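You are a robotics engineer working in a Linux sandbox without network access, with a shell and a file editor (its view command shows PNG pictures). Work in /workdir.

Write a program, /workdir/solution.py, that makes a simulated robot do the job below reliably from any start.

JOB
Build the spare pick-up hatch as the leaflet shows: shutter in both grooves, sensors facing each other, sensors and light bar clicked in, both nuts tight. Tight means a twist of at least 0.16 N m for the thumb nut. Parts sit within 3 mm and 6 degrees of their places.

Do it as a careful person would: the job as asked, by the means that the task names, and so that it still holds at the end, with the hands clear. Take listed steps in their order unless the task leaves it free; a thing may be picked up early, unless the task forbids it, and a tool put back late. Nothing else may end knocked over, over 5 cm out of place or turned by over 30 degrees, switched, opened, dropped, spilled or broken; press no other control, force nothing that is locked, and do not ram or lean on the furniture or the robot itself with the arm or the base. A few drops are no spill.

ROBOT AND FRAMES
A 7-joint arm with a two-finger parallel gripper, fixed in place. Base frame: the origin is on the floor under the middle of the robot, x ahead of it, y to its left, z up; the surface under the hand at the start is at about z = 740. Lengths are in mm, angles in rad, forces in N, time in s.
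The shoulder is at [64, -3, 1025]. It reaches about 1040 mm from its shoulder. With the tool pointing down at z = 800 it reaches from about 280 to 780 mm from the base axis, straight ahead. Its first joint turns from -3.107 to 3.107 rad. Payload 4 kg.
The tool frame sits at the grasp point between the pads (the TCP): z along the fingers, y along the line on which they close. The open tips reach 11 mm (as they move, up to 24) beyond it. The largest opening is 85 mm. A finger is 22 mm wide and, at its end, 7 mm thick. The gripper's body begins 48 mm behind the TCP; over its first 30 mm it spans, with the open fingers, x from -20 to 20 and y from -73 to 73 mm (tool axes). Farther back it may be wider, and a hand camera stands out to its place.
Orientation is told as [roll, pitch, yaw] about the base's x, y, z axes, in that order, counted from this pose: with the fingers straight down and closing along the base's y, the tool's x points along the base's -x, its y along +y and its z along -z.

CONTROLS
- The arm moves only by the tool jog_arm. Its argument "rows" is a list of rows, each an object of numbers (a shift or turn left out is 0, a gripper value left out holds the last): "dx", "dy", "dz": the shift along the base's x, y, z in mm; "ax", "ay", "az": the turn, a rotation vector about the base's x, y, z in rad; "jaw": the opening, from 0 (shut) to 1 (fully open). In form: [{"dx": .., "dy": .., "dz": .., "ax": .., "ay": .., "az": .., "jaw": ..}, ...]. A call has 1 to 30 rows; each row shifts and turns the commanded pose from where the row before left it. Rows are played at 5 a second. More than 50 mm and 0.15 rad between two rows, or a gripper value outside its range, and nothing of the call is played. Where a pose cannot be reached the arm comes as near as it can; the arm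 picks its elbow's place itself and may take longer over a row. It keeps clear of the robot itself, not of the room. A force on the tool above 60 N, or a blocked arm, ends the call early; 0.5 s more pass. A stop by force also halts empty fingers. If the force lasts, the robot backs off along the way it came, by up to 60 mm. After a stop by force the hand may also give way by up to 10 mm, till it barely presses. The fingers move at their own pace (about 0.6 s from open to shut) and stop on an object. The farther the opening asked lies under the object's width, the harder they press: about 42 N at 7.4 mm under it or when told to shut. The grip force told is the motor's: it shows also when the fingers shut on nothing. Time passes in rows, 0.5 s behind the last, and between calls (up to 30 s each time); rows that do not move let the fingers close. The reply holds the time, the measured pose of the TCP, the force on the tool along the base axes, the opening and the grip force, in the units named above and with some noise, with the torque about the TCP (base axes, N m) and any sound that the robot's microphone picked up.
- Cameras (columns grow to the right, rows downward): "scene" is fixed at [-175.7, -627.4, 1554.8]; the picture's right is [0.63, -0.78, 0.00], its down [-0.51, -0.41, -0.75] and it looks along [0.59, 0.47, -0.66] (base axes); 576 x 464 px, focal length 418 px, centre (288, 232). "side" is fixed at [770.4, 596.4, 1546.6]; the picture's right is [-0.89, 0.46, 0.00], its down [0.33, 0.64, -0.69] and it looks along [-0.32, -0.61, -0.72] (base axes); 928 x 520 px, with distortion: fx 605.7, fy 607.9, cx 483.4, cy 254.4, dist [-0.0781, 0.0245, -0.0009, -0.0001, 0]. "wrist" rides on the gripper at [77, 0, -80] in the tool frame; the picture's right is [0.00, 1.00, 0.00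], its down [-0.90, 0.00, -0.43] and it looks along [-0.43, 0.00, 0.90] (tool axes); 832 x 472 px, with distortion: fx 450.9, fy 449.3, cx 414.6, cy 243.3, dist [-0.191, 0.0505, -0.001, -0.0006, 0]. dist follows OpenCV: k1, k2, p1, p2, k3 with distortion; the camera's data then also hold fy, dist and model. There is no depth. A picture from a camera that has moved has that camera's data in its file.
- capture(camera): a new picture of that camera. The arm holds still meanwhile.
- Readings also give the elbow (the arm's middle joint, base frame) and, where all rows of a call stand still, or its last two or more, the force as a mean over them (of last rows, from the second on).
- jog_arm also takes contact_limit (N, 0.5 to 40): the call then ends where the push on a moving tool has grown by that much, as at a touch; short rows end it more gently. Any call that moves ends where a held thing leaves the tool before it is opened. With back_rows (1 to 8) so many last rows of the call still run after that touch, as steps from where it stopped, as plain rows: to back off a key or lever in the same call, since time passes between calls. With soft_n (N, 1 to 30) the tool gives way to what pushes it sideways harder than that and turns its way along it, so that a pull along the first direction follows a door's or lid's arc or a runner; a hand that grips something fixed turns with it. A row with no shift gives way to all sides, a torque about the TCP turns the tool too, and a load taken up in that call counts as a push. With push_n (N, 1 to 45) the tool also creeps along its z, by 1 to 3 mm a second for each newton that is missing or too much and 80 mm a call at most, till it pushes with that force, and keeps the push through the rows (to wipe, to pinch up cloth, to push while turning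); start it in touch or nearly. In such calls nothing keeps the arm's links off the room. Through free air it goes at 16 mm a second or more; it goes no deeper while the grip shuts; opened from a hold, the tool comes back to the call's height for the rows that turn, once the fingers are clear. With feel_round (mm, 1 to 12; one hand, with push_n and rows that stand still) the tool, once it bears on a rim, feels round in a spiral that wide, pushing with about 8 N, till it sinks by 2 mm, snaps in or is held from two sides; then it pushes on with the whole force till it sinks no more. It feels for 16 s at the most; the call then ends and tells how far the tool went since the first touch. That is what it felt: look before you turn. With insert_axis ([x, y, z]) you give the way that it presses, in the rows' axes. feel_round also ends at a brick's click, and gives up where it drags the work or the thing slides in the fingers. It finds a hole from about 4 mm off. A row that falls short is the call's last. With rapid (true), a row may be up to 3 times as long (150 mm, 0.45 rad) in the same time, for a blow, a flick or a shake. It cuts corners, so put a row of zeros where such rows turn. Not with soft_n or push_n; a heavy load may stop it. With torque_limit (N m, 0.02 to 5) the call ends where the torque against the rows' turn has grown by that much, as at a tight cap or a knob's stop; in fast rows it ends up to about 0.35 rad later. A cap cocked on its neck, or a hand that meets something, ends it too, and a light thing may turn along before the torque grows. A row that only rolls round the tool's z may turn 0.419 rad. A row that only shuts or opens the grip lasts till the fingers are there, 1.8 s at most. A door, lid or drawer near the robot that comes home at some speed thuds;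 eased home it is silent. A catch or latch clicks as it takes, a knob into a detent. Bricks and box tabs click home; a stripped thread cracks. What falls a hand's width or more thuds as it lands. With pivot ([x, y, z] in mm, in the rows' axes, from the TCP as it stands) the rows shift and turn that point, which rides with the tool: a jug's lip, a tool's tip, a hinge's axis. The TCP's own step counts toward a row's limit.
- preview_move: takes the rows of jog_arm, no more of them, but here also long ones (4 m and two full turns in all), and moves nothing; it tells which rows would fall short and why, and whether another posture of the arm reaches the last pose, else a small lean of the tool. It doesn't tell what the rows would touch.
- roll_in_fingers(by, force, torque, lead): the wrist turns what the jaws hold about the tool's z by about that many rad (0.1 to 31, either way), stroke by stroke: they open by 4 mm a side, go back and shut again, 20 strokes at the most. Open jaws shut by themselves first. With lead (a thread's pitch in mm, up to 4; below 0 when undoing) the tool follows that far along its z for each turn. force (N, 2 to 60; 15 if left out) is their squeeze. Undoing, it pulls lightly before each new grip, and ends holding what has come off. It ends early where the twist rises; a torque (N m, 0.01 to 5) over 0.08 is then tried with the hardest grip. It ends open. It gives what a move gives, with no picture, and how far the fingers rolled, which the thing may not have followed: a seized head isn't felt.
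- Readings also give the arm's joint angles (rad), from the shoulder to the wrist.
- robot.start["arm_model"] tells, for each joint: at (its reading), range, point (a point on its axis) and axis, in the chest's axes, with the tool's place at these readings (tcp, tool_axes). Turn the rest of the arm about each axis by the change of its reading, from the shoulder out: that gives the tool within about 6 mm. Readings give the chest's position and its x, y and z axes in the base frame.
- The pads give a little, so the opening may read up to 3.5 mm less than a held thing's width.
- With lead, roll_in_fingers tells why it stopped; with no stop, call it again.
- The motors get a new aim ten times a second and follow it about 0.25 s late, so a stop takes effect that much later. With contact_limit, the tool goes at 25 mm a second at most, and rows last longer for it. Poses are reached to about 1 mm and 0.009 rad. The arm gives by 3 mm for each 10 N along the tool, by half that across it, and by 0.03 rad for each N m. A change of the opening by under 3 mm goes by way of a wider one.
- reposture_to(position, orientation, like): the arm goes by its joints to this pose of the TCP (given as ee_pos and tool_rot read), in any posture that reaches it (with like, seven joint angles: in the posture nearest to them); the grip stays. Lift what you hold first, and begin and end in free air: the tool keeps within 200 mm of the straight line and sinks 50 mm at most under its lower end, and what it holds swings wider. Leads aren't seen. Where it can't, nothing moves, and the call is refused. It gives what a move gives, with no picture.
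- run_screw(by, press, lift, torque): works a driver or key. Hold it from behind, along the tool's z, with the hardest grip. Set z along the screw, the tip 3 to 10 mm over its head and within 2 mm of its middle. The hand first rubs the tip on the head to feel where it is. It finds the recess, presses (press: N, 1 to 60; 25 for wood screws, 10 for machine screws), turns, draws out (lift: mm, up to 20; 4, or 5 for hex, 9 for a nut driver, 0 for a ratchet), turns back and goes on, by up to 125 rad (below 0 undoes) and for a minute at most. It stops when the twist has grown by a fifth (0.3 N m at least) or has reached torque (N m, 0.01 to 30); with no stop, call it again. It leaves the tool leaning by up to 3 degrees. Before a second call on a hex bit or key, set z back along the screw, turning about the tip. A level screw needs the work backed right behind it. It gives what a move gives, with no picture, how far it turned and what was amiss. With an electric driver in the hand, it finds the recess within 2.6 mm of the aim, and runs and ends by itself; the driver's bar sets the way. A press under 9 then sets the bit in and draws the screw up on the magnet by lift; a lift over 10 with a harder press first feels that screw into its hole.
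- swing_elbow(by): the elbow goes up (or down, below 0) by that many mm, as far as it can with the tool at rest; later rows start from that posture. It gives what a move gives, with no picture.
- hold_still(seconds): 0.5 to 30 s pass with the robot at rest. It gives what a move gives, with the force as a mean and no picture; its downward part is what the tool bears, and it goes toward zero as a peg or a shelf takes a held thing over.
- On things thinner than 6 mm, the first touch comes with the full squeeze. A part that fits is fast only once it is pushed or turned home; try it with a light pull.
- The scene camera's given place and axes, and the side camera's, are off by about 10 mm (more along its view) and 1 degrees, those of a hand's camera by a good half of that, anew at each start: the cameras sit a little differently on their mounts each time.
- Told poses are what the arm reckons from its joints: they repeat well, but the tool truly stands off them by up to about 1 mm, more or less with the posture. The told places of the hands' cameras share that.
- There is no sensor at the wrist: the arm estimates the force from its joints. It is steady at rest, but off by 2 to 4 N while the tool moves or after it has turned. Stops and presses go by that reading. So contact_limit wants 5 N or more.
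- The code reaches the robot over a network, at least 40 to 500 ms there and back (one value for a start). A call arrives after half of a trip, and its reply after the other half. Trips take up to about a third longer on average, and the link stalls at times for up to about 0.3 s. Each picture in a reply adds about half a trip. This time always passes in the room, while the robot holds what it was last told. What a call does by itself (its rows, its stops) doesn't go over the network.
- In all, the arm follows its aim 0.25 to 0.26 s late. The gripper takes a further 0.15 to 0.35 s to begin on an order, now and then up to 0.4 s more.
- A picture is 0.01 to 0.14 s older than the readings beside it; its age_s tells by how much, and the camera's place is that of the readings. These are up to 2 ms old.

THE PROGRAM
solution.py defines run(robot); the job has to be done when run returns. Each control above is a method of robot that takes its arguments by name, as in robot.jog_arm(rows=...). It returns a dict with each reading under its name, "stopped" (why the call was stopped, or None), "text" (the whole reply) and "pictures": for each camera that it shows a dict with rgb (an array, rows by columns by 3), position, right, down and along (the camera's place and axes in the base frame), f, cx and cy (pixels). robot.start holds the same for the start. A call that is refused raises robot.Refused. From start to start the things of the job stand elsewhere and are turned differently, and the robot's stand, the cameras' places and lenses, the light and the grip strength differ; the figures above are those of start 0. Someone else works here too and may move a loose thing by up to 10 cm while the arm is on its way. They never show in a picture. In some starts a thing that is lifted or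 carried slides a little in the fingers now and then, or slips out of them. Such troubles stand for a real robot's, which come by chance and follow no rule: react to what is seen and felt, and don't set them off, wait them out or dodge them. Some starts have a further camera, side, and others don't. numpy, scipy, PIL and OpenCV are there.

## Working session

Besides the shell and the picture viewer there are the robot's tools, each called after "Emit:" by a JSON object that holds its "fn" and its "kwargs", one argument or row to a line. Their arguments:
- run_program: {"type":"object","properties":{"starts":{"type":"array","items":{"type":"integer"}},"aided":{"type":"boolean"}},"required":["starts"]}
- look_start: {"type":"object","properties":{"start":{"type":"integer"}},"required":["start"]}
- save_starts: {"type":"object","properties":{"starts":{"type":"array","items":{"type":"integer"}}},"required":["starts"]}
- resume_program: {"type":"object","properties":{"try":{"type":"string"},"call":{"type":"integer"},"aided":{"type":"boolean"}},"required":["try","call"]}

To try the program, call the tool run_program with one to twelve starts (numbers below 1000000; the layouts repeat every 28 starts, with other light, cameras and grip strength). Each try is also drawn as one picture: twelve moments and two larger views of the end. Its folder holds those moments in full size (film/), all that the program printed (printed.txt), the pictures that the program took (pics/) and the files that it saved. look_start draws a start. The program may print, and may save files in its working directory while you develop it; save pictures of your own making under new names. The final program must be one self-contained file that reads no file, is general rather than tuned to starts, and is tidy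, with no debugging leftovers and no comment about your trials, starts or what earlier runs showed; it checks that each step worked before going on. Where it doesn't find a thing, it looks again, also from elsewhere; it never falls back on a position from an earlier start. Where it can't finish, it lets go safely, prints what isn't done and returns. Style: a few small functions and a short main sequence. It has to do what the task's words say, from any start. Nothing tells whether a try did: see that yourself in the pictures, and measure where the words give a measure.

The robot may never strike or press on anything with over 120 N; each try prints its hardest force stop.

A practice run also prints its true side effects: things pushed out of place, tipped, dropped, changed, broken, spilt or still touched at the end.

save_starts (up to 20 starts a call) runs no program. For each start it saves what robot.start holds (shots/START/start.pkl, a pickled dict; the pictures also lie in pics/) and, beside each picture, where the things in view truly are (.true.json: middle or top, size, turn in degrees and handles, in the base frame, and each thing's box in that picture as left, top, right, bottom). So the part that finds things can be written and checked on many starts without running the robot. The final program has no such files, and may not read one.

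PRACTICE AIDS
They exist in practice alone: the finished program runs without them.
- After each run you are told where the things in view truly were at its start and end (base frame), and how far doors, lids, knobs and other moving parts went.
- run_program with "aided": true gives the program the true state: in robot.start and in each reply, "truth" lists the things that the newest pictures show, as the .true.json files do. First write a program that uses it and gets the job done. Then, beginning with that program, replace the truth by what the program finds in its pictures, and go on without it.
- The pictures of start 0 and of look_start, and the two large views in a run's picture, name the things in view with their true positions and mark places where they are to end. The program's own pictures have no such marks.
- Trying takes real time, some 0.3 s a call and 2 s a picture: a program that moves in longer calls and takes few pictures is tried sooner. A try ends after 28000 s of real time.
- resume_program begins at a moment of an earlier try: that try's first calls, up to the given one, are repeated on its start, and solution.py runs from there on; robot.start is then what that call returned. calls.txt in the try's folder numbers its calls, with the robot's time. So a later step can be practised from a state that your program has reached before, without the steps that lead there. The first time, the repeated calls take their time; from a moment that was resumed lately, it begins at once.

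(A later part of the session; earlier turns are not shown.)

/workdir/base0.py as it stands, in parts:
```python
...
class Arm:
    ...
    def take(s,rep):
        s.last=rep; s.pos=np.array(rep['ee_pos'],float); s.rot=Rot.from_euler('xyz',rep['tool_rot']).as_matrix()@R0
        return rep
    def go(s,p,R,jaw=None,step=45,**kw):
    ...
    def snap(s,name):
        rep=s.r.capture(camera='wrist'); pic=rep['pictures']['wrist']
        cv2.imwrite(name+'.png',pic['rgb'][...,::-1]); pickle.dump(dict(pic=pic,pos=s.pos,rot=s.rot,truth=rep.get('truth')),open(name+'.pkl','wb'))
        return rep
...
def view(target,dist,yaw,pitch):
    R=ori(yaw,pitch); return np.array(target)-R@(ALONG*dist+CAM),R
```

Emit:
{"fn": "run_program", "kwargs": {
  "starts": [21],
  "aided": true
}}

```text
start 21: the program ran to its end; ended at 17 s after 20 calls; force stops 0; side effects: none; picture: runs/003_start21/film.png
truly, at the start (base frame, mm): hatch sill middle [379.0, -47.0, 839.0], turned -107.0 degrees; door guide middle [495.0, 337.0, 832.0], turned -163.0 degrees; cup rail middle [427.0, -363.0, 747.0], turned 131.0 degrees; door guide middle [507.0, 248.0, 832.0], turned 177.0 degrees; cup rail middle [560.0, -372.0, 747.0], turned 97.0 degrees; bay grid middle [307.0, -367.0, 746.0], turned 73.0 degrees; shutter pane middle [565.0, 301.0, 828.0], turned -83.0 degrees; head bar middle [437.0, -265.0, 751.0], turned -3.0 degrees; beam sender middle [334.0, 296.0, 756.0], turned 142.0 degrees; beam receiver middle [354.0, 175.0, 756.0], turned -52.0 degrees; thumb nut middle [616.0, -3.0, 746.0], turned -77.0 degrees; thumb nut middle [544.0, 6.0, 746.0], turned 97.0 degrees; light bar middle [461.0, -498.0, 748.0], turned 47.0 degrees; parts board middle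 [532.0, 296.0, 761.0], turned -83.0 degrees; hatch leaflet middle [786.0, -221.0, 873.0], turned -86.0 degrees
truly, at the end (base frame, mm): hatch sill middle [379.0, -47.0, 839.0], turned -107.0 degrees; door guide middle [495.0, 337.0, 832.0], turned -163.0 degrees; cup rail middle [427.0, -363.0, 747.0], turned 131.0 degrees; door guide middle [507.0, 248.0, 832.0], turned 177.0 degrees; cup rail middle [560.0, -372.0, 747.0], turned 97.0 degrees; bay grid middle [307.0, -367.0, 746.0], turned 73.0 degrees; shutter pane middle [565.0, 301.0, 828.0], turned -83.0 degrees; head bar middle [437.0, -265.0, 751.0], turned -3.0 degrees; beam sender middle [334.0, 296.0, 756.0], turned 142.0 degrees; beam receiver middle [354.0, 175.0, 756.0], turned -52.0 degrees; thumb nut middle [616.0, -3.0, 746.0], turned -77.0 degrees; thumb nut middle [544.0, 6.0, 746.0], turned 97.0 degrees; light bar middle [461.0, -498.0, 748.0], turned 47.0 degrees; hatch leaflet middle [786.0, -221.0, 873.0], turned -86.0 degrees
go [ 581.2 -221.  1012.9] -> [ 581.2 -221.3 1012.8] [0.005, -0.593, -0.002] None []
time: 1.8
ee_pos: [581.2, -221.3, 1012.8]
tool_rot: [0.005, -0.593, -0.002]
wrist_force: [1.9, -3.0, 0.8]
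ft_torque: [0.29, 0.51, 0.35]
finger_gap: 85.0
grip_force: 0.0
joint angles: [1.714, -1.021, 1.391, 1.772, 1.248, 1.072, 2.674]
elbow: [121.2, -349.9, 1249.8]
joints allow a turn about the tool's z of: [6.283, -0.349]
chest position: [-0.1, 0.1, 1024.8]
chest axes: [[1.0, 0.0, 0.0], [0.0, 1.0, 0.0], [0.0, 0.0, 1.0]]
go [ 749.9 -111.  1017.3] -> [ 749.8 -112.2 1018. ] [-0.005, -0.407, 0.005] None []
go [ 749.9 -221.  1017.3] -> [ 750.2 -219.3 1016.9] [0.002, -0.4, -0.004] None []
go [ 749.9 -331.  1017.3] -> [ 750.  -249.6 1017. ] [0.004, -0.402, -0.005] None []
go [ 717.9 -331.   952.3] -> [ 745.1 -261.1 1008.2] [-0.002, -0.399, -0.01] None []
go [ 717.9 -221.   952.3] -> [ 717.3 -220.9  951.7] [0.004, -0.405, -0.002] None []
go [ 717.9 -111.   952.3] -> [ 717.8 -111.2  952.5] [-0.004, -0.4, -0.002] None []
go [ 689.9 -111.   897.3] -> [ 690.3 -110.1  898.1] [0.0, -0.4, 0.007] None []
go [ 689.9 -221.   897.3] -> [ 689.8 -222.1  896.9] [0.009, -0.4, -0.002] None []
go [ 689.9 -331.   897.3] -> [ 689.9 -330.5  896.9] [0.005, -0.398, -0.002] None []
```

```bash
cd /workdir; ls runs/003_start21 runs/003_start21/*/; cat runs/003_start21/calls.txt | cut -c1-300
```

```text
runs/003_start21:
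calls.txt
film
film.png
leaf.pkl
leaf.png
leaf0.pkl
leaf0.png
leaf1.pkl
leaf1.png
leaf2.pkl
leaf2.png
leaf3.pkl
leaf3.png
leaf4.pkl
leaf4.png
leaf5.pkl
leaf5.png
leaf6.pkl
leaf6.png
leaf7.pkl
leaf7.png
leaf8.pkl
leaf8.png
pics
printed.txt
solution.py

runs/003_start21/film/:
00_0s.png
01_0s.png
02_7s.png
03_7s.png
04_7s.png
05_7s.png
06_13s.png
07_13s.png
08_13s.png
09_13s.png
10_17s.png
11_17s.png

runs/003_start21/pics/:
000_scene.json
000_scene.png
000_side.json
000_side.png
000_wrist.json
000_wrist.png
002_wrist.json
002_wrist.png
004_wrist.json
004_wrist.png
007_wrist.json
007_wrist.png
009_wrist.json
009_wrist.png
011_wrist.json
011_wrist.png
013_wrist.json
013_wrist.png
016_wrist.json
016_wrist.png
018_wrist.json
018_wrist.png
020_wrist.json
020_wrist.png
022_wrist.json
022_wrist.png
1 1.8 s jog_arm
2 2.0 s capture
3 4.5 s jog_arm
4 4.6 s capture
5 6.7 s jog_arm
6 6.9 s capture
7 8.3 s jog_arm
8 8.5 s capture
9 9.6 s jog_arm
10 9.7 s capture
11 11.0 s jog_arm
12 11.2 s capture
13 12.5 s jog_arm
14 12.7 s capture
15 13.8 s jog_arm
16 14.0 s capture
17 15.3 s jog_arm
18 15.5 s capture
19 16.8 s jog_arm
20 16.9 s capture
```

View /workdir/runs/003_start21/leaf.png

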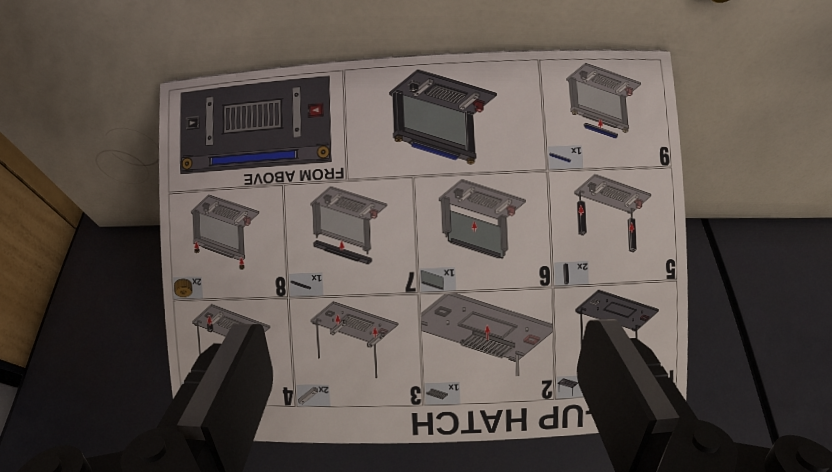

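```bash
cd /workdir; python3 -c "
from PIL import Image
import numpy as np
def L(i):
    m=Image.open(f'runs/003_start21/leaf{i}.png').rotate(180)
    a=np.array(m).astype(float); a=np.clip((a/ np.percentile(a,98))**0.8*250,0,255)
    return Image.fromarray(a.astype('uint8'))
for name,ids in (('A',[0,2]),('B',[6,4]),('C',[7,9-1])):
    pass
W=Image.new('RGB',(832*2,472*3))
for k,i in enumerate([0,2,5,4,6,8]): W.paste(L(i),(832*(k%2),472*(k//2)))
W.save('v/leafs.png')
"
```

```text
(no output)
```

View /workdir/v/leafs.png

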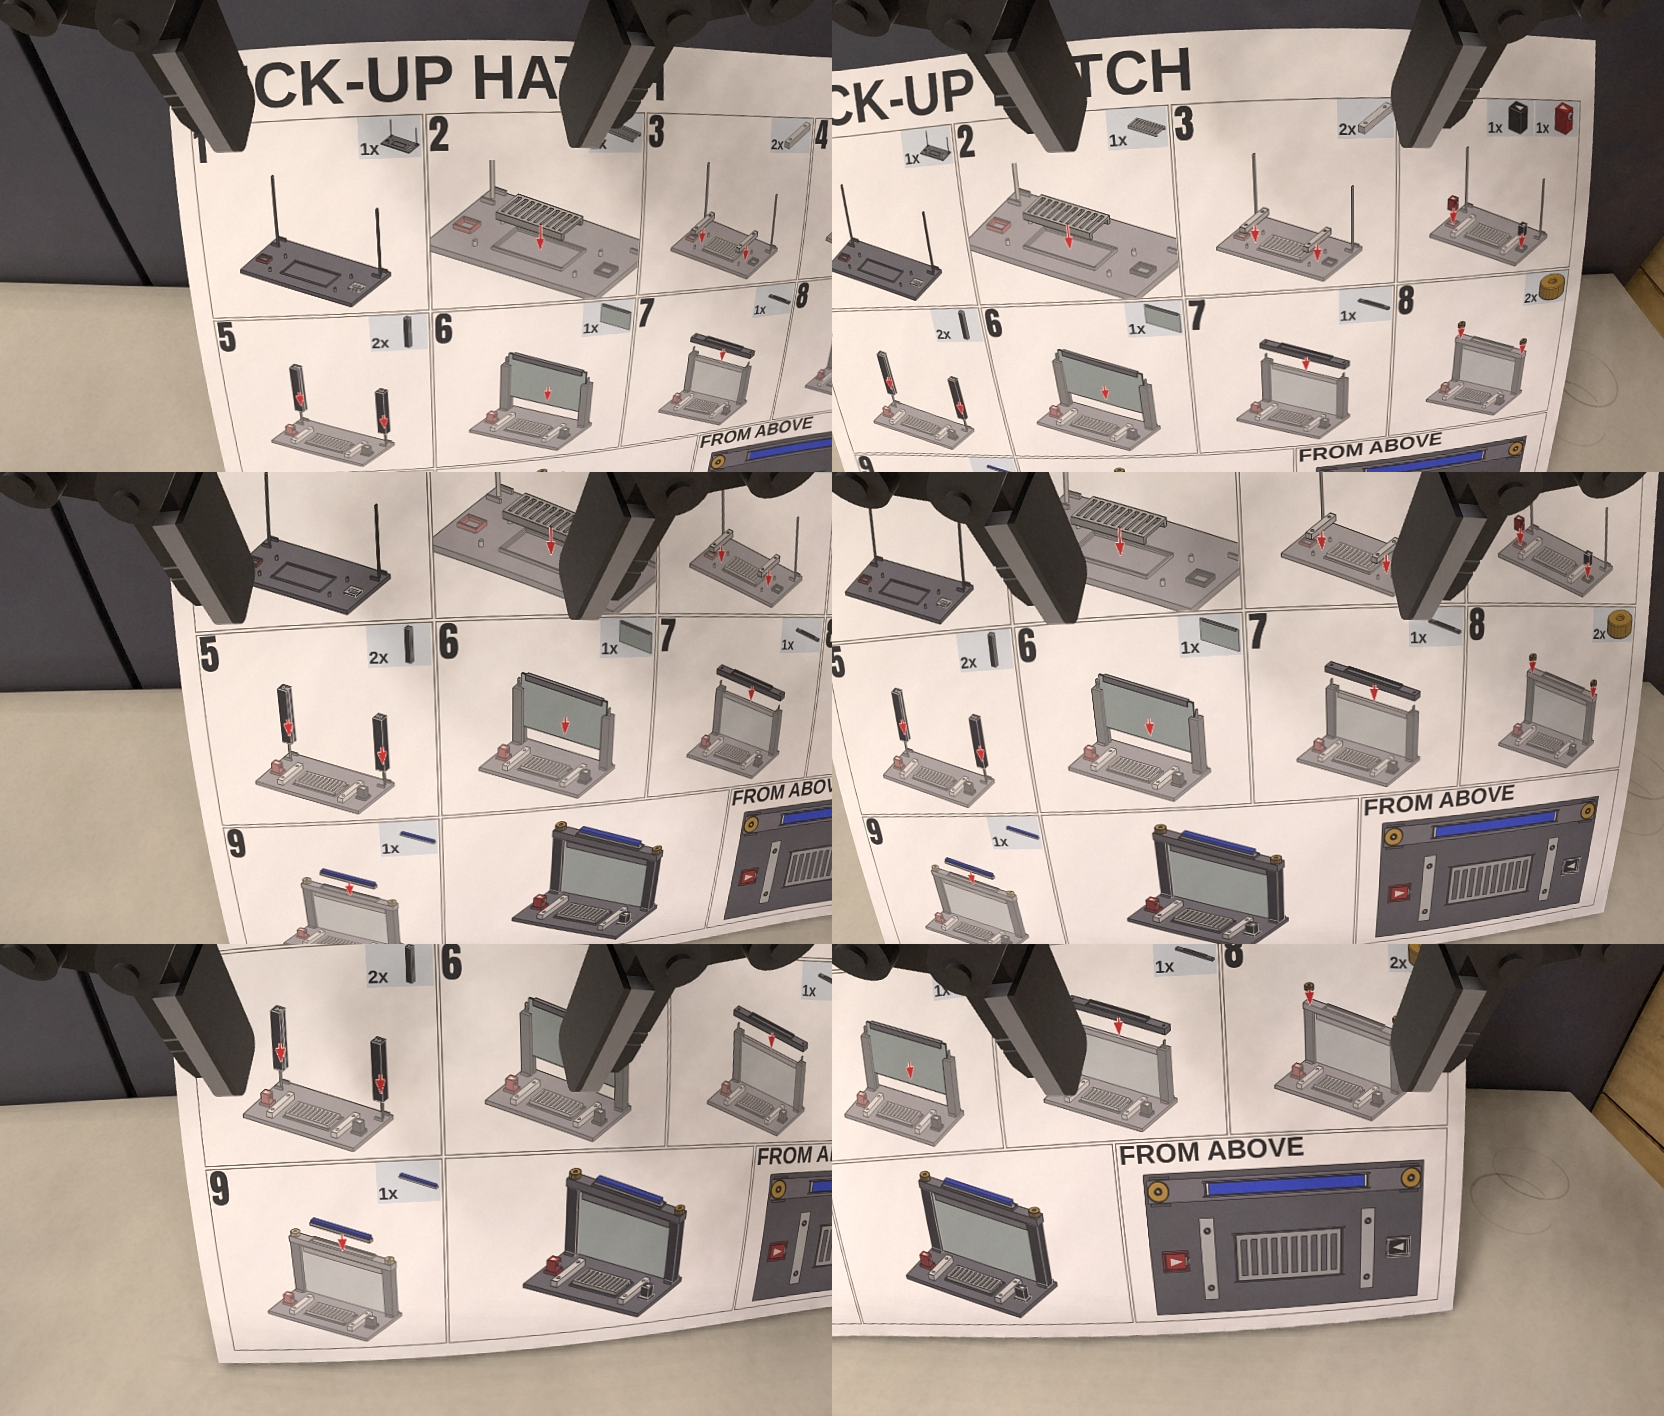

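```bash
cd /workdir; python3 -c "
import pickle
for s in range(28):
    d=pickle.load(open(f'shots/{s}/start.pkl','rb')); w=d['pictures']['wrist']
    import numpy as np
    from scipy.spatial.transform import Rotation as Rot
    R=Rot.from_euler('xyz',d['tool_rot']).as_matrix()@np.diag([-1.,1,-1])
    print(s,d['joint angles'],w['rgb'].shape,w['f'],w['fy'],w['cx'],w['cy'],w['dist'][:2],(R.T@(w['position']-d['ee_pos'])).round(1),(R.T@w['along']).round(3),d['finger_gap'],d['arm_model']['point'][0])
"
cat base0.py > solution.py; cat >> solution.py <<'E'
def run(robot):
    a=Arm(robot)
    T={}
    a.take(robot.reposture_to(position=[450,0,1100],orientation=[0,0,3.14159],like=[0,.3,0,1.5,0,1.3,0]))
    print(a.last['text'])
    things=dict(sill=(480,-58,750),g1=(421,314,912),g2=(423,225,912),pane=(486,271,900),head=(501,-259,760),light=(418,-323,755),grid=(398,-456,750),rail=(612,-392,755),recv=(661,99,765),send=(355,268,765),nut=(317,-52,750))
    def goview(t,dist,rel,pitch):
        az=np.arctan2(t[1],t[0]-60)
        p,R=view(t,dist,az+np.pi+rel,pitch)
        return p,R
    def hop(p,R):
        if np.linalg.norm(p[:2]-a.pos[:2])>1:
            z=max(1000,p[2],a.pos[2])
            if a.pos[2]<z-1: a.go([*a.pos[:2],z],a.rot)
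            a.go([*p[:2],z],R)
        a.go(p,R); print(a.last['joint angles'])
    for k,rel in enumerate([0,1.4,2.6,1.4,0,-1.4,-2.6,-1.4,0]):
        hop(*goview(things['sill'],370,rel,0.0 if k in(0,1,2,5,6) else 0.3))
        a.snap(f'sill{k}')
    for name,dist in (('g1',150),('g2',150),('pane',220),('recv',130),('rail',130),('grid',140),('light',150),('head',200)):
        for k,rel in enumerate([0,1.4,0,-1.4,0]):
            if k==4: 
                a.go(a.pos,goview(things[name],dist,0,0)[1]); continue
            hop(*goview(things[name],dist,rel,0.0 if k!=2 else 0.35))
            a.snap(f'{name}{k}')
E
```

```text
0 [0.88, 0.41, -0.007, 1.421, 0.003, 1.311, 2.253] (472, 832, 3) 450.9 449.3 414.6 243.3 [-0.191   0.0505] [ 75.9  -1.1 -80.2] [-0.429 -0.     0.903] 85.3 [60.0, 0.0, -128.4]
1 [1.403, 0.314, -0.021, 1.438, 0.007, 1.389, 1.717] (472, 832, 3) 450.9 449.3 414.6 243.3 [-0.191   0.0505] [ 77.7  -0.8 -80.1] [-0.43   0.     0.903] 85.3 [60.0, 0.0, -128.4]
2 [1.386, 0.119, -0.026, 1.553, 0.003, 1.47, 1.73] (472, 832, 3) 450.9 449.3 414.6 243.3 [-0.191   0.0505] [ 76.5  -1.2 -80. ] [-0.431 -0.     0.903] 85.1 [60.0, 0.0, -128.4]
3 [0.559, 0.483, -0.157, 1.372, 0.077, 1.292, 2.424] (472, 832, 3) 450.9 449.3 414.6 243.3 [-0.191   0.0505] [ 77.5   1.6 -80.1] [-0.428  0.002  0.904] 85.0 [60.0, 0.0, -128.4]
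4 [1.403, 0.117, 0.002, 1.571, 0.0, 1.452, 1.74] (472, 832, 3) 450.9 449.3 414.6 243.3 [-0.191   0.0505] [ 75.8  -0.4 -80.1] [-0.429  0.001  0.903] 85.1 [60.0, 0.0, -128.4]
5 [0.499, 0.253, -0.267, 1.41, 0.066, 1.489, 2.377] (472, 832, 3) 450.9 449.3 414.6 243.3 [-0.191   0.0505] [ 76.   -0.6 -80.1] [-0.429 -0.001  0.903] 85.1 [60.0, 0.0, -128.4]
6 [1.56, 0.44, -0.002, 1.421, 0.0, 1.279, 1.58] (472, 832, 3) 450.9 449.3 414.6 243.3 [-0.191   0.0505] [ 76.9   1.3 -80.1] [-0.431  0.     0.902] 85.3 [60.0, 0.0, -128.4]
7 [-0.55, 0.449, -1.264, 1.389, 0.428, 1.604, 2.475] (472, 832, 3) 450.9 449.3 414.6 243.3 [-0.191   0.0505] [ 77.9  -0.1 -79.9] [-0.431  0.002  0.902] 85.2 [60.0, 0.0, -128.4]
8 [-0.836, 0.656, -1.585, 1.457, 0.654, 1.665, 2.461] (472, 832, 3) 450.9 449.3 414.6 243.3 [-0.191   0.0505] [ 77.5  -1.3 -80. ] [-0.431 -0.     0.902] 85.1 [60.0, 0.0, -128.4]
9 [-0.077, 0.487, 0.635, 1.361, -0.286, 1.384, -2.433] (472, 832, 3) 450.9 449.3 414.6 243.3 [-0.191   0.0505] [ 75.7   0.4 -80.1] [-0.431  0.001  0.902] 85.1 [60.0, 0.0, -128.4]
10 [0.398, 0.478, -0.276, 1.344, 0.129, 1.339, 2.468] (472, 832, 3) 450.9 449.3 414.6 243.3 [-0.191   0.0505] [ 77.7   0.7 -80.3] [-0.429  0.001  0.903] 85.2 [60.0, 0.0, -128.4]
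11 [0.031, 0.442, -0.696, 1.424, 0.283, 1.377, 2.407] (472, 832, 3) 450.9 449.3 414.6 243.3 [-0.191   0.0505] [ 77.7  -1.1 -80.1] [-0.429  0.001  0.903] 85.1 [60.0, 0.0, -128.4]
12 [1.407, 0.321, 0.056, 1.4, -0.017, 1.422, 1.791] (472, 832, 3) 450.9 449.3 414.6 243.3 [-0.191   0.0505] [ 76.8  -1.2 -80.2] [-0.431  0.     0.902] 85.2 [60.0, 0.0, -128.4]
13 [0.012, 0.508, 0.698, 1.405, -0.325, 1.346, -2.447] (472, 832, 3) 450.9 449.3 414.6 243.3 [-0.191   0.0505] [ 76.  -1. -80.] [-0.43   0.003  0.903] 85.2 [60.0, 0.0, -128.4]
14 [0.414, 0.291, -0.328, 1.606, 0.098, 1.26, 2.382] (472, 832, 3) 450.9 449.3 414.6 243.3 [-0.191   0.0505] [ 75.6  -0.1 -80.1] [-0.43   0.     0.903] 85.2 [60.0, 0.0, -128.4]
15 [-0.161, 0.309, -0.815, 1.508, 0.225, 1.422, 2.478] (472, 832, 3) 450.9 449.3 414.6 243.3 [-0.191   0.0505] [ 77.9   1.6 -79.8] [-0.43   0.     0.903] 85.2 [60.0, 0.0, -128.4]
16 [2.173, -0.634, 1.433, 1.609, 0.627, 1.623, 2.405] (472, 832, 3) 450.9 449.3 414.6 243.3 [-0.191   0.0505] [ 76.9  -1.6 -80.2] [-0.429  0.001  0.903] 85.3 [60.0, 0.0, -128.4]
17 [-0.014, 0.3, -0.621, 1.559, 0.178, 1.34, 2.515] (472, 832, 3) 450.9 449.3 414.6 243.3 [-0.191   0.0505] [ 78.   -0.4 -80.1] [-0.43   0.     0.903] 85.2 [60.0, 0.0, -128.4]
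18 [-0.744, 0.597, -1.527, 1.405, 0.6, 1.682, 2.447] (472, 832, 3) 450.9 449.3 414.6 243.3 [-0.191   0.0505] [ 76.   -0.5 -80.1] [-0.43  -0.     0.903] 85.3 [60.0, 0.0, -128.4]
19 [0.904, 0.279, -0.005, 1.546, 0.002, 1.314, 2.234] (472, 832, 3) 450.9 449.3 414.6 243.3 [-0.191   0.0505] [ 76.2   0.5 -80. ] [-0.43   0.001  0.903] 85.3 [60.0, 0.0, -128.4]
20 [-0.707, 0.586, -1.517, 1.393, 0.593, 1.688, 2.419] (472, 832, 3) 450.9 449.3 414.6 243.3 [-0.191   0.0505] [ 76.8   0.8 -79.9] [-0.431  0.001  0.902] 85.2 [60.0, 0.0, -128.4]
21 [2.234, -0.74, 1.517, 1.689, 0.74, 1.518, 2.358] (472, 832, 3) 450.9 449.3 414.6 243.3 [-0.191   0.0505] [ 76.2   0.7 -80. ] [-0.43  -0.001  0.903] 85.0 [60.0, 0.0, -128.4]
22 [0.946, 0.264, 0.016, 1.428, -0.003, 1.452, 2.213] (472, 832, 3) 450.9 449.3 414.6 243.3 [-0.191   0.0505] [ 77.5   1.1 -79.8] [-0.433  0.001  0.901] 85.2 [60.0, 0.0, -128.4]
23 [0.129, 0.278, -0.581, 1.435, 0.152, 1.475, 2.435] (472, 832, 3) 450.9 449.3 414.6 243.3 [-0.191   0.0505] [ 77.6  -1.  -80.2] [-0.431  0.001  0.903] 85.2 [60.0, 0.0, -128.4]
24 [0.365, 0.326, 0.677, 1.588, -0.209, 1.3, -2.8] (472, 832, 3) 450.9 449.3 414.6 243.3 [-0.191   0.0505] [ 75.9   0.  -80.3] [-0.432 -0.001  0.902] 85.3 [60.0, 0.0, -128.4]
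25 [0.379, 0.487, -0.3, 1.368, 0.143, 1.309, 2.457] (472, 832, 3) 450.9 449.3 414.6 243.3 [-0.191   0.0505] [ 78.3   0.6 -80. ] [-0.43  -0.002  0.903] 85.2 [60.0, 0.0, -128.4]
26 [-0.538, 0.428, -1.168, 1.489, 0.393, 1.485, 2.51] (472, 832, 3) 450.9 449.3 414.6 243.3 [-0.191   0.0505] [ 76.5  -1.3 -80.3] [-0.43  -0.001  0.903] 85.1 [60.0, 0.0, -128.4]
27 [1.033, 0.298, -0.028, 1.522, 0.009, 1.325, 2.079] (472, 832, 3) 450.9 449.3 414.6 243.3 [-0.191   0.0505] [ 77.8   1.  -79.9] [-0.432  0.     0.902] 85.1 [60.0, 0.0, -128.4]
```

Emit:
{"fn": "run_program", "kwargs": {
  "starts": [9],
  "aided": true
}}

```text
start 9: the program ran to its end; ended at 240 s after 161 calls; force stops 2, the hardest at 67 N; side effects: hatch sill is still touched; picture: runs/004_start9/film.png
truly, at the start (base frame, mm): hatch sill middle [480.0, -58.0, 839.0], turned -94.0 degrees; door guide middle [421.0, 314.0, 832.0], turned -169.0 degrees; cup rail middle [606.0, -496.0, 747.0], turned -73.0 degrees; door guide middle [423.0, 225.0, 832.0], turned 171.0 degrees; cup rail middle [612.0, -392.0, 747.0], turned 32.0 degrees; bay grid middle [398.0, -456.0, 746.0], turned -49.0 degrees; shutter pane middle [486.0, 271.0, 828.0], turned -89.0 degrees; head bar middle [501.0, -259.0, 751.0], turned 1.0 degrees; beam sender middle [355.0, 268.0, 756.0], turned -23.0 degrees; beam receiver middle [661.0, 99.0, 756.0], turned 178.0 degrees; thumb nut middle [317.0, -52.0, 746.0], turned 69.0 degrees; thumb nut middle [286.0, 30.0, 746.0], turned -105.0 degrees; light bar middle [418.0, -323.0, 748.0], turned 171.0 degrees; hatch leaflet middle [780.0, -300.0, 873.0], turned -89.0 degrees
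truly, at the end (base frame, mm): hatch sill middle [477.0, -59.0, 839.0], turned -96.0 degrees; door guide middle [421.0, 314.0, 832.0], turned -169.0 degrees; cup rail middle [606.0, -496.0, 747.0], turned -73.0 degrees; door guide middle [423.0, 225.0, 832.0], turned 171.0 degrees; cup rail middle [612.0, -392.0, 747.0], turned 32.0 degrees; bay grid middle [398.0, -456.0, 746.0], turned -49.0 degrees; shutter pane middle [486.0, 271.0, 828.0], turned -89.0 degrees; head bar middle [501.0, -259.0, 751.0], turned 1.0 degrees; beam sender middle [355.0, 268.0, 756.0], turned -23.0 degrees; beam receiver middle [661.0, 99.0, 756.0], turned 178.0 degrees; thumb nut middle [317.0, -52.0, 746.0], turned 69.0 degrees; thumb nut middle [286.0, 30.0, 746.0], turned -105.0 degrees; light bar middle [418.0, -323.0, 748.0], turned 171.0 degrees; hatch leaflet middle [780.0, -300.0, 873.0], turned -89.0 degrees
 810.3] -> [ 408.  -314.2  810.9] [0.0, -0.005, 2.405] None []
[-0.99, 0.712, -0.391, 1.733, 0.367, 0.773, -0.319]
go [ 408.  -314.2 1000. ] -> [ 408.2 -313.8  999.4] [0.0, -0.005, 2.403] None []
go [ 408.3 -330.6 1000. ] -> [ 408.5 -330.9 1000.5] [0.002, 0.002, -2.47] None []
go [ 408.3 -330.6  810.3] -> [ 408.8 -330.1  810.4] [0.0, 0.002, -2.473] None []
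[-1.173, 0.806, -0.672, 1.689, 0.625, 0.873, 0.902]
go [ 408.8 -330.1 1000. ] -> [ 408.6 -330.  1000.4] [0.0, 0.002, -2.48] None []
go [ 395.3 -302.5 1000. ] -> [ 395.5 -302.6 1000.5] [0.002, 0.349, 2.412] None []
go [ 395.3 -302.5  802.8] -> [ 395.6 -302.2  802.4] [-0.002, 0.347, 2.412] None []
[-0.801, 0.56, -0.082, 2.176, 0.578, 0.07, -0.562]
go [ 395.6 -302.2 1000. ] -> [ 394.8 -302.3  999.9] [0.002, 0.351, 2.41] None []
go [ 424.6 -312.6 1000. ] -> [ 425.2 -311.9  999.8] [-0.007, 0.0, 1.002] None []
go [ 424.6 -312.6  810.3] -> [ 424.6 -313.   809.7] [0.007, -0.004, 1.012] None []
[-0.86, 0.709, -0.23, 1.693, 0.211, 0.771, -1.599]
go [ 424.6 -313.   809.7] -> [ 425.  -312.3  810. ] [-0.003, 0.002, 2.407] None []
go [ 425.  -312.3 1000. ] -> [ 424.3 -312.7 1000.1] [-0.004, 0.002, 2.401] None []
go [ 509.  -263.7 1000. ] -> [ 508.9 -264.3 1000.1] [0.002, -0.001, 2.616] None []
go [ 509.  -263.7  860.5] -> [ 511.1 -266.1  901.1] [-0.019, 0.007, 2.606] stopped in row 4: the force on the tool passed its limit at 60 N (the readings are from after the stop); the commanded pose is now the measured one []
[-0.946, 0.75, -0.723, 1.436, 0.501, 1.138, -0.384]
go [ 511.1 -266.1 1000. ] -> [ 511.9 -265.1  999.2] [-0.012, 0.007, 2.607] None []
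go [ 507. -252. 1000.] -> [ 506.9 -252.1 1000.3] [0.0, 0.0, -2.267] None []
go [ 507.  -252.   860.5] -> [ 506.8 -252.6  861.6] [0.003, -0.002, -2.279] None []
[-1.038, 0.895, -0.984, 1.517, 0.791, 1.161, 0.764]
go [ 506.8 -252.6 1000. ] -> [ 506.9 -252.4  999.4] [0.0, 0.002, -2.278] None []
go [ 478.8 -245.9 1000. ] -> [ 478.6 -245.6 1000.5] [-0.005, 0.348, 2.606] None []
go [ 478.8 -245.9  857.5] -> [ 478.9 -245.9  857.9] [0.005, 0.349, 2.62] None []
[-0.918, 0.539, -0.532, 2.011, 0.78, 0.4, -0.716]
go [ 478.9 -245.9 1000. ] -> [ 478.2 -246.2 1000. ] [0.008, 0.353, 2.618] None []
go [ 497.7 -267.6 1000. ] -> [ 498.6 -267.1  999.5] [-0.004, -0.003, 1.206] None []
go [ 497.7 -267.6  860.5] -> [ 498.1 -267.1  860.8] [0.0, -0.004, 1.216] None []
[-0.791, 0.709, -0.398, 1.525, 0.305, 0.972, -1.62]
go [ 498.1 -267.1  860.8] -> [ 502.1 -277.1  861.9] [0.0, -0.002, 2.567] None []
```

```bash
cd /workdir; cat > mont.py <<'E'
import sys,cv2,numpy as np
def mont(files,out,cols=2,gain=True,crop=None,scale=1):
    ims=[]
    for f in files:
        a=cv2.imread(f) if isinstance(f,str) else f
        if crop: a=a[crop[1]:crop[3],crop[0]:crop[2]]
        if gain: a=np.clip((a/np.percentile(a,99))**0.7*250,0,255).astype('uint8')
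        if scale!=1: a=cv2.resize(a,None,fx=scale,fy=scale,interpolation=cv2.INTER_CUBIC if scale>1 else cv2.INTER_AREA)
        ims.append(a)
    h=max(i.shape[0] for i in ims); w=max(i.shape[1] for i in ims)
    rows=(len(ims)+cols-1)//cols
    W=np.zeros((rows*h,cols*w,3),'uint8')
    for k,i in enumerate(ims): W[k//cols*h:k//cols*h+i.shape[0],k%cols*w:k%cols*w+i.shape[1]]=i
    cv2.imwrite(out,W)
if __name__=='__main__':
    mont(sys.argv[3:],sys.argv[1],int(sys.argv[2]))
E
R=runs/004_start9; python3 mont.py v/a.png 2 $R/sill{0,1,2,3,5,6}.png; head -30 $R/printed.txt; grep -n stopped $R/printed.txt
```

```text
time: 7.8
ee_pos: [449.7, -0.6, 1100.0]
tool_rot: [-0.003, 0.0, 3.136]
wrist_force: [5.7, 1.6, -2.9]
ft_torque: [-0.38, 1.42, -0.16]
finger_gap: 85.1
grip_force: 0.1
joint angles: [0.0, 0.183, 0.007, 1.48, -0.003, 1.478, 0.003]
elbow: [136.9, -5.2, 1439.2]
chest position: [-0.1, -0.0, 1024.6]
chest axes: [[1.0, 0.0, 0.0], [0.0, 1.0, 0.0], [0.0, 0.0, 1.0]]
go [ 561.7  -69.3 1100. ] -> [ 561.6  -69.6 1099.4] [0.0, -0.007, 3.009] None []
go [ 561.7  -69.3 1003.9] -> [ 561.9  -68.1 1004.4] [0.007, 0.004, 3.011] None []
[-0.091, 0.499, 0.07, 1.33, -0.028, 1.311, 0.028]
go [ 505.    20.6 1004.4] -> [ 504.8   20.5 1004.1] [0.002, 0.004, -1.882] None []
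go [ 505.    20.6 1003.9] -> [ 504.9   20.1 1004.4] [-0.004, -0.005, -1.885] None []
[-0.141, 0.382, -0.269, 1.536, 0.108, 1.243, 1.114]
go [ 415.8   -6.2 1004.4] -> [ 415.8   -6.  1004.6] [0.005, 0.003, -0.676] None []
go [ 415.8   -6.2 1003.9] -> [ 415.9   -5.5 1003.5] [-0.005, 0.005, -0.675] None []
[-0.433, 0.202, -0.497, 1.803, 0.105, 1.169, 2.368]
go [ 415.9   -5.5 1016.9] -> [ 415.5   -5.4 1017.6] [-0.005, 0.005, -0.677] None []
go [ 481.2  -54.4 1016.9] -> [ 481.5  -55.  1016. ] [-0.002, 0.298, -1.881] None []
go [ 481.2  -54.4 1016.9] -> [ 481.5  -52.8 1017.2] [0.0, 0.299, -1.878] None []
[-0.541, 0.318, -0.265, 1.632, -0.232, 1.206, 1.634]
go [ 483.8  -58.5 1017.2] -> [ 483.8  -58.8 1017.2] [-0.001, 0.299, 3.002] None []
go [ 483.8  -58.5 1016.9] -> [ 483.8  -58.8 1017.2] [-0.001, 0.299, 3.002] None []
[-0.213, 0.122, -0.079, 1.873, 0.012, 0.848, -0.01]
go [ 482.8 -140.5 1017.2] -> [ 482.4 -140.2 1016.8] [0.0, -0.002, 1.604] None []
go [ 482.8 -140.5 1003.9] -> [ 482.9 -140.3 1003.5] [0.0, -0.002, 1.608] None []
[-0.188, 0.363, 0.194, 1.553, -0.073, 1.234, -1.141]
97:go [629.   93.7 792.9] -> [632.1  93.5 876. ] [-0.004, 0.339, -2.977] stopped in row 5: the force on the tool passed its limit at 67 N (the readings are from after the stop); the commanded pose is now the measured one []
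157:go [ 509.  -263.7  860.5] -> [ 511.1 -266.1  901.1] [-0.019, 0.007, 2.606] stopped in row 4: the force on the tool passed its limit at 60 N (the readings are from after the stop); the commanded pose is now the measured one []
```

View /workdir/v/a.png

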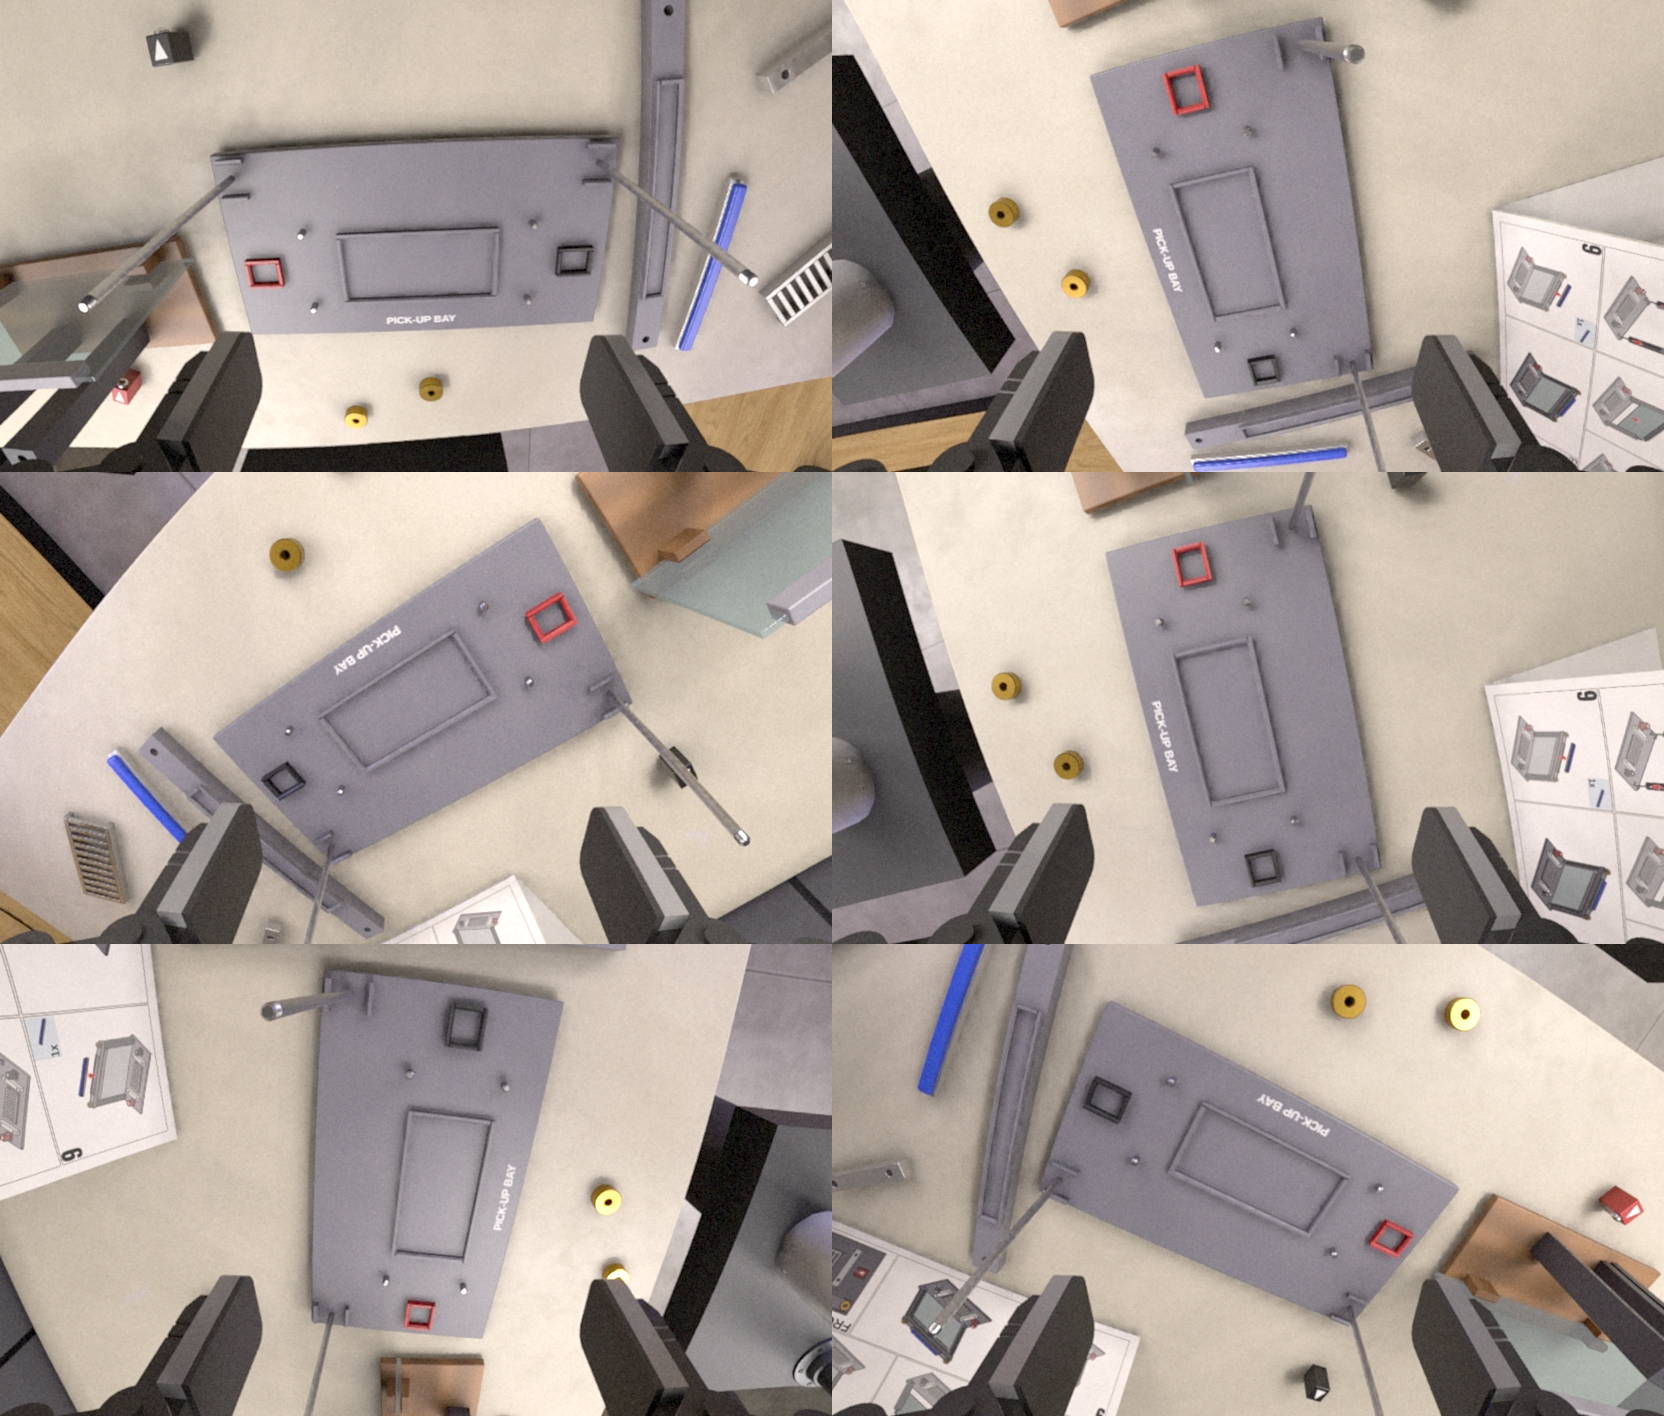

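```bash
cd /workdir; R=runs/004_start9; python3 mont.py v/a.png 2 $R/g1{0,1,3}.png $R/g2{0,2}.png $R/pane0.png;  python3 mont.py v/b.png 2 $R/recv{0,1}.png $R/rail{0,1}.png $R/grid{0,1}.png; python3 mont.py v/c.png 2 $R/light{0,1,3}.png $R/head{1,2,3}.png
```

```text
(no output)
```

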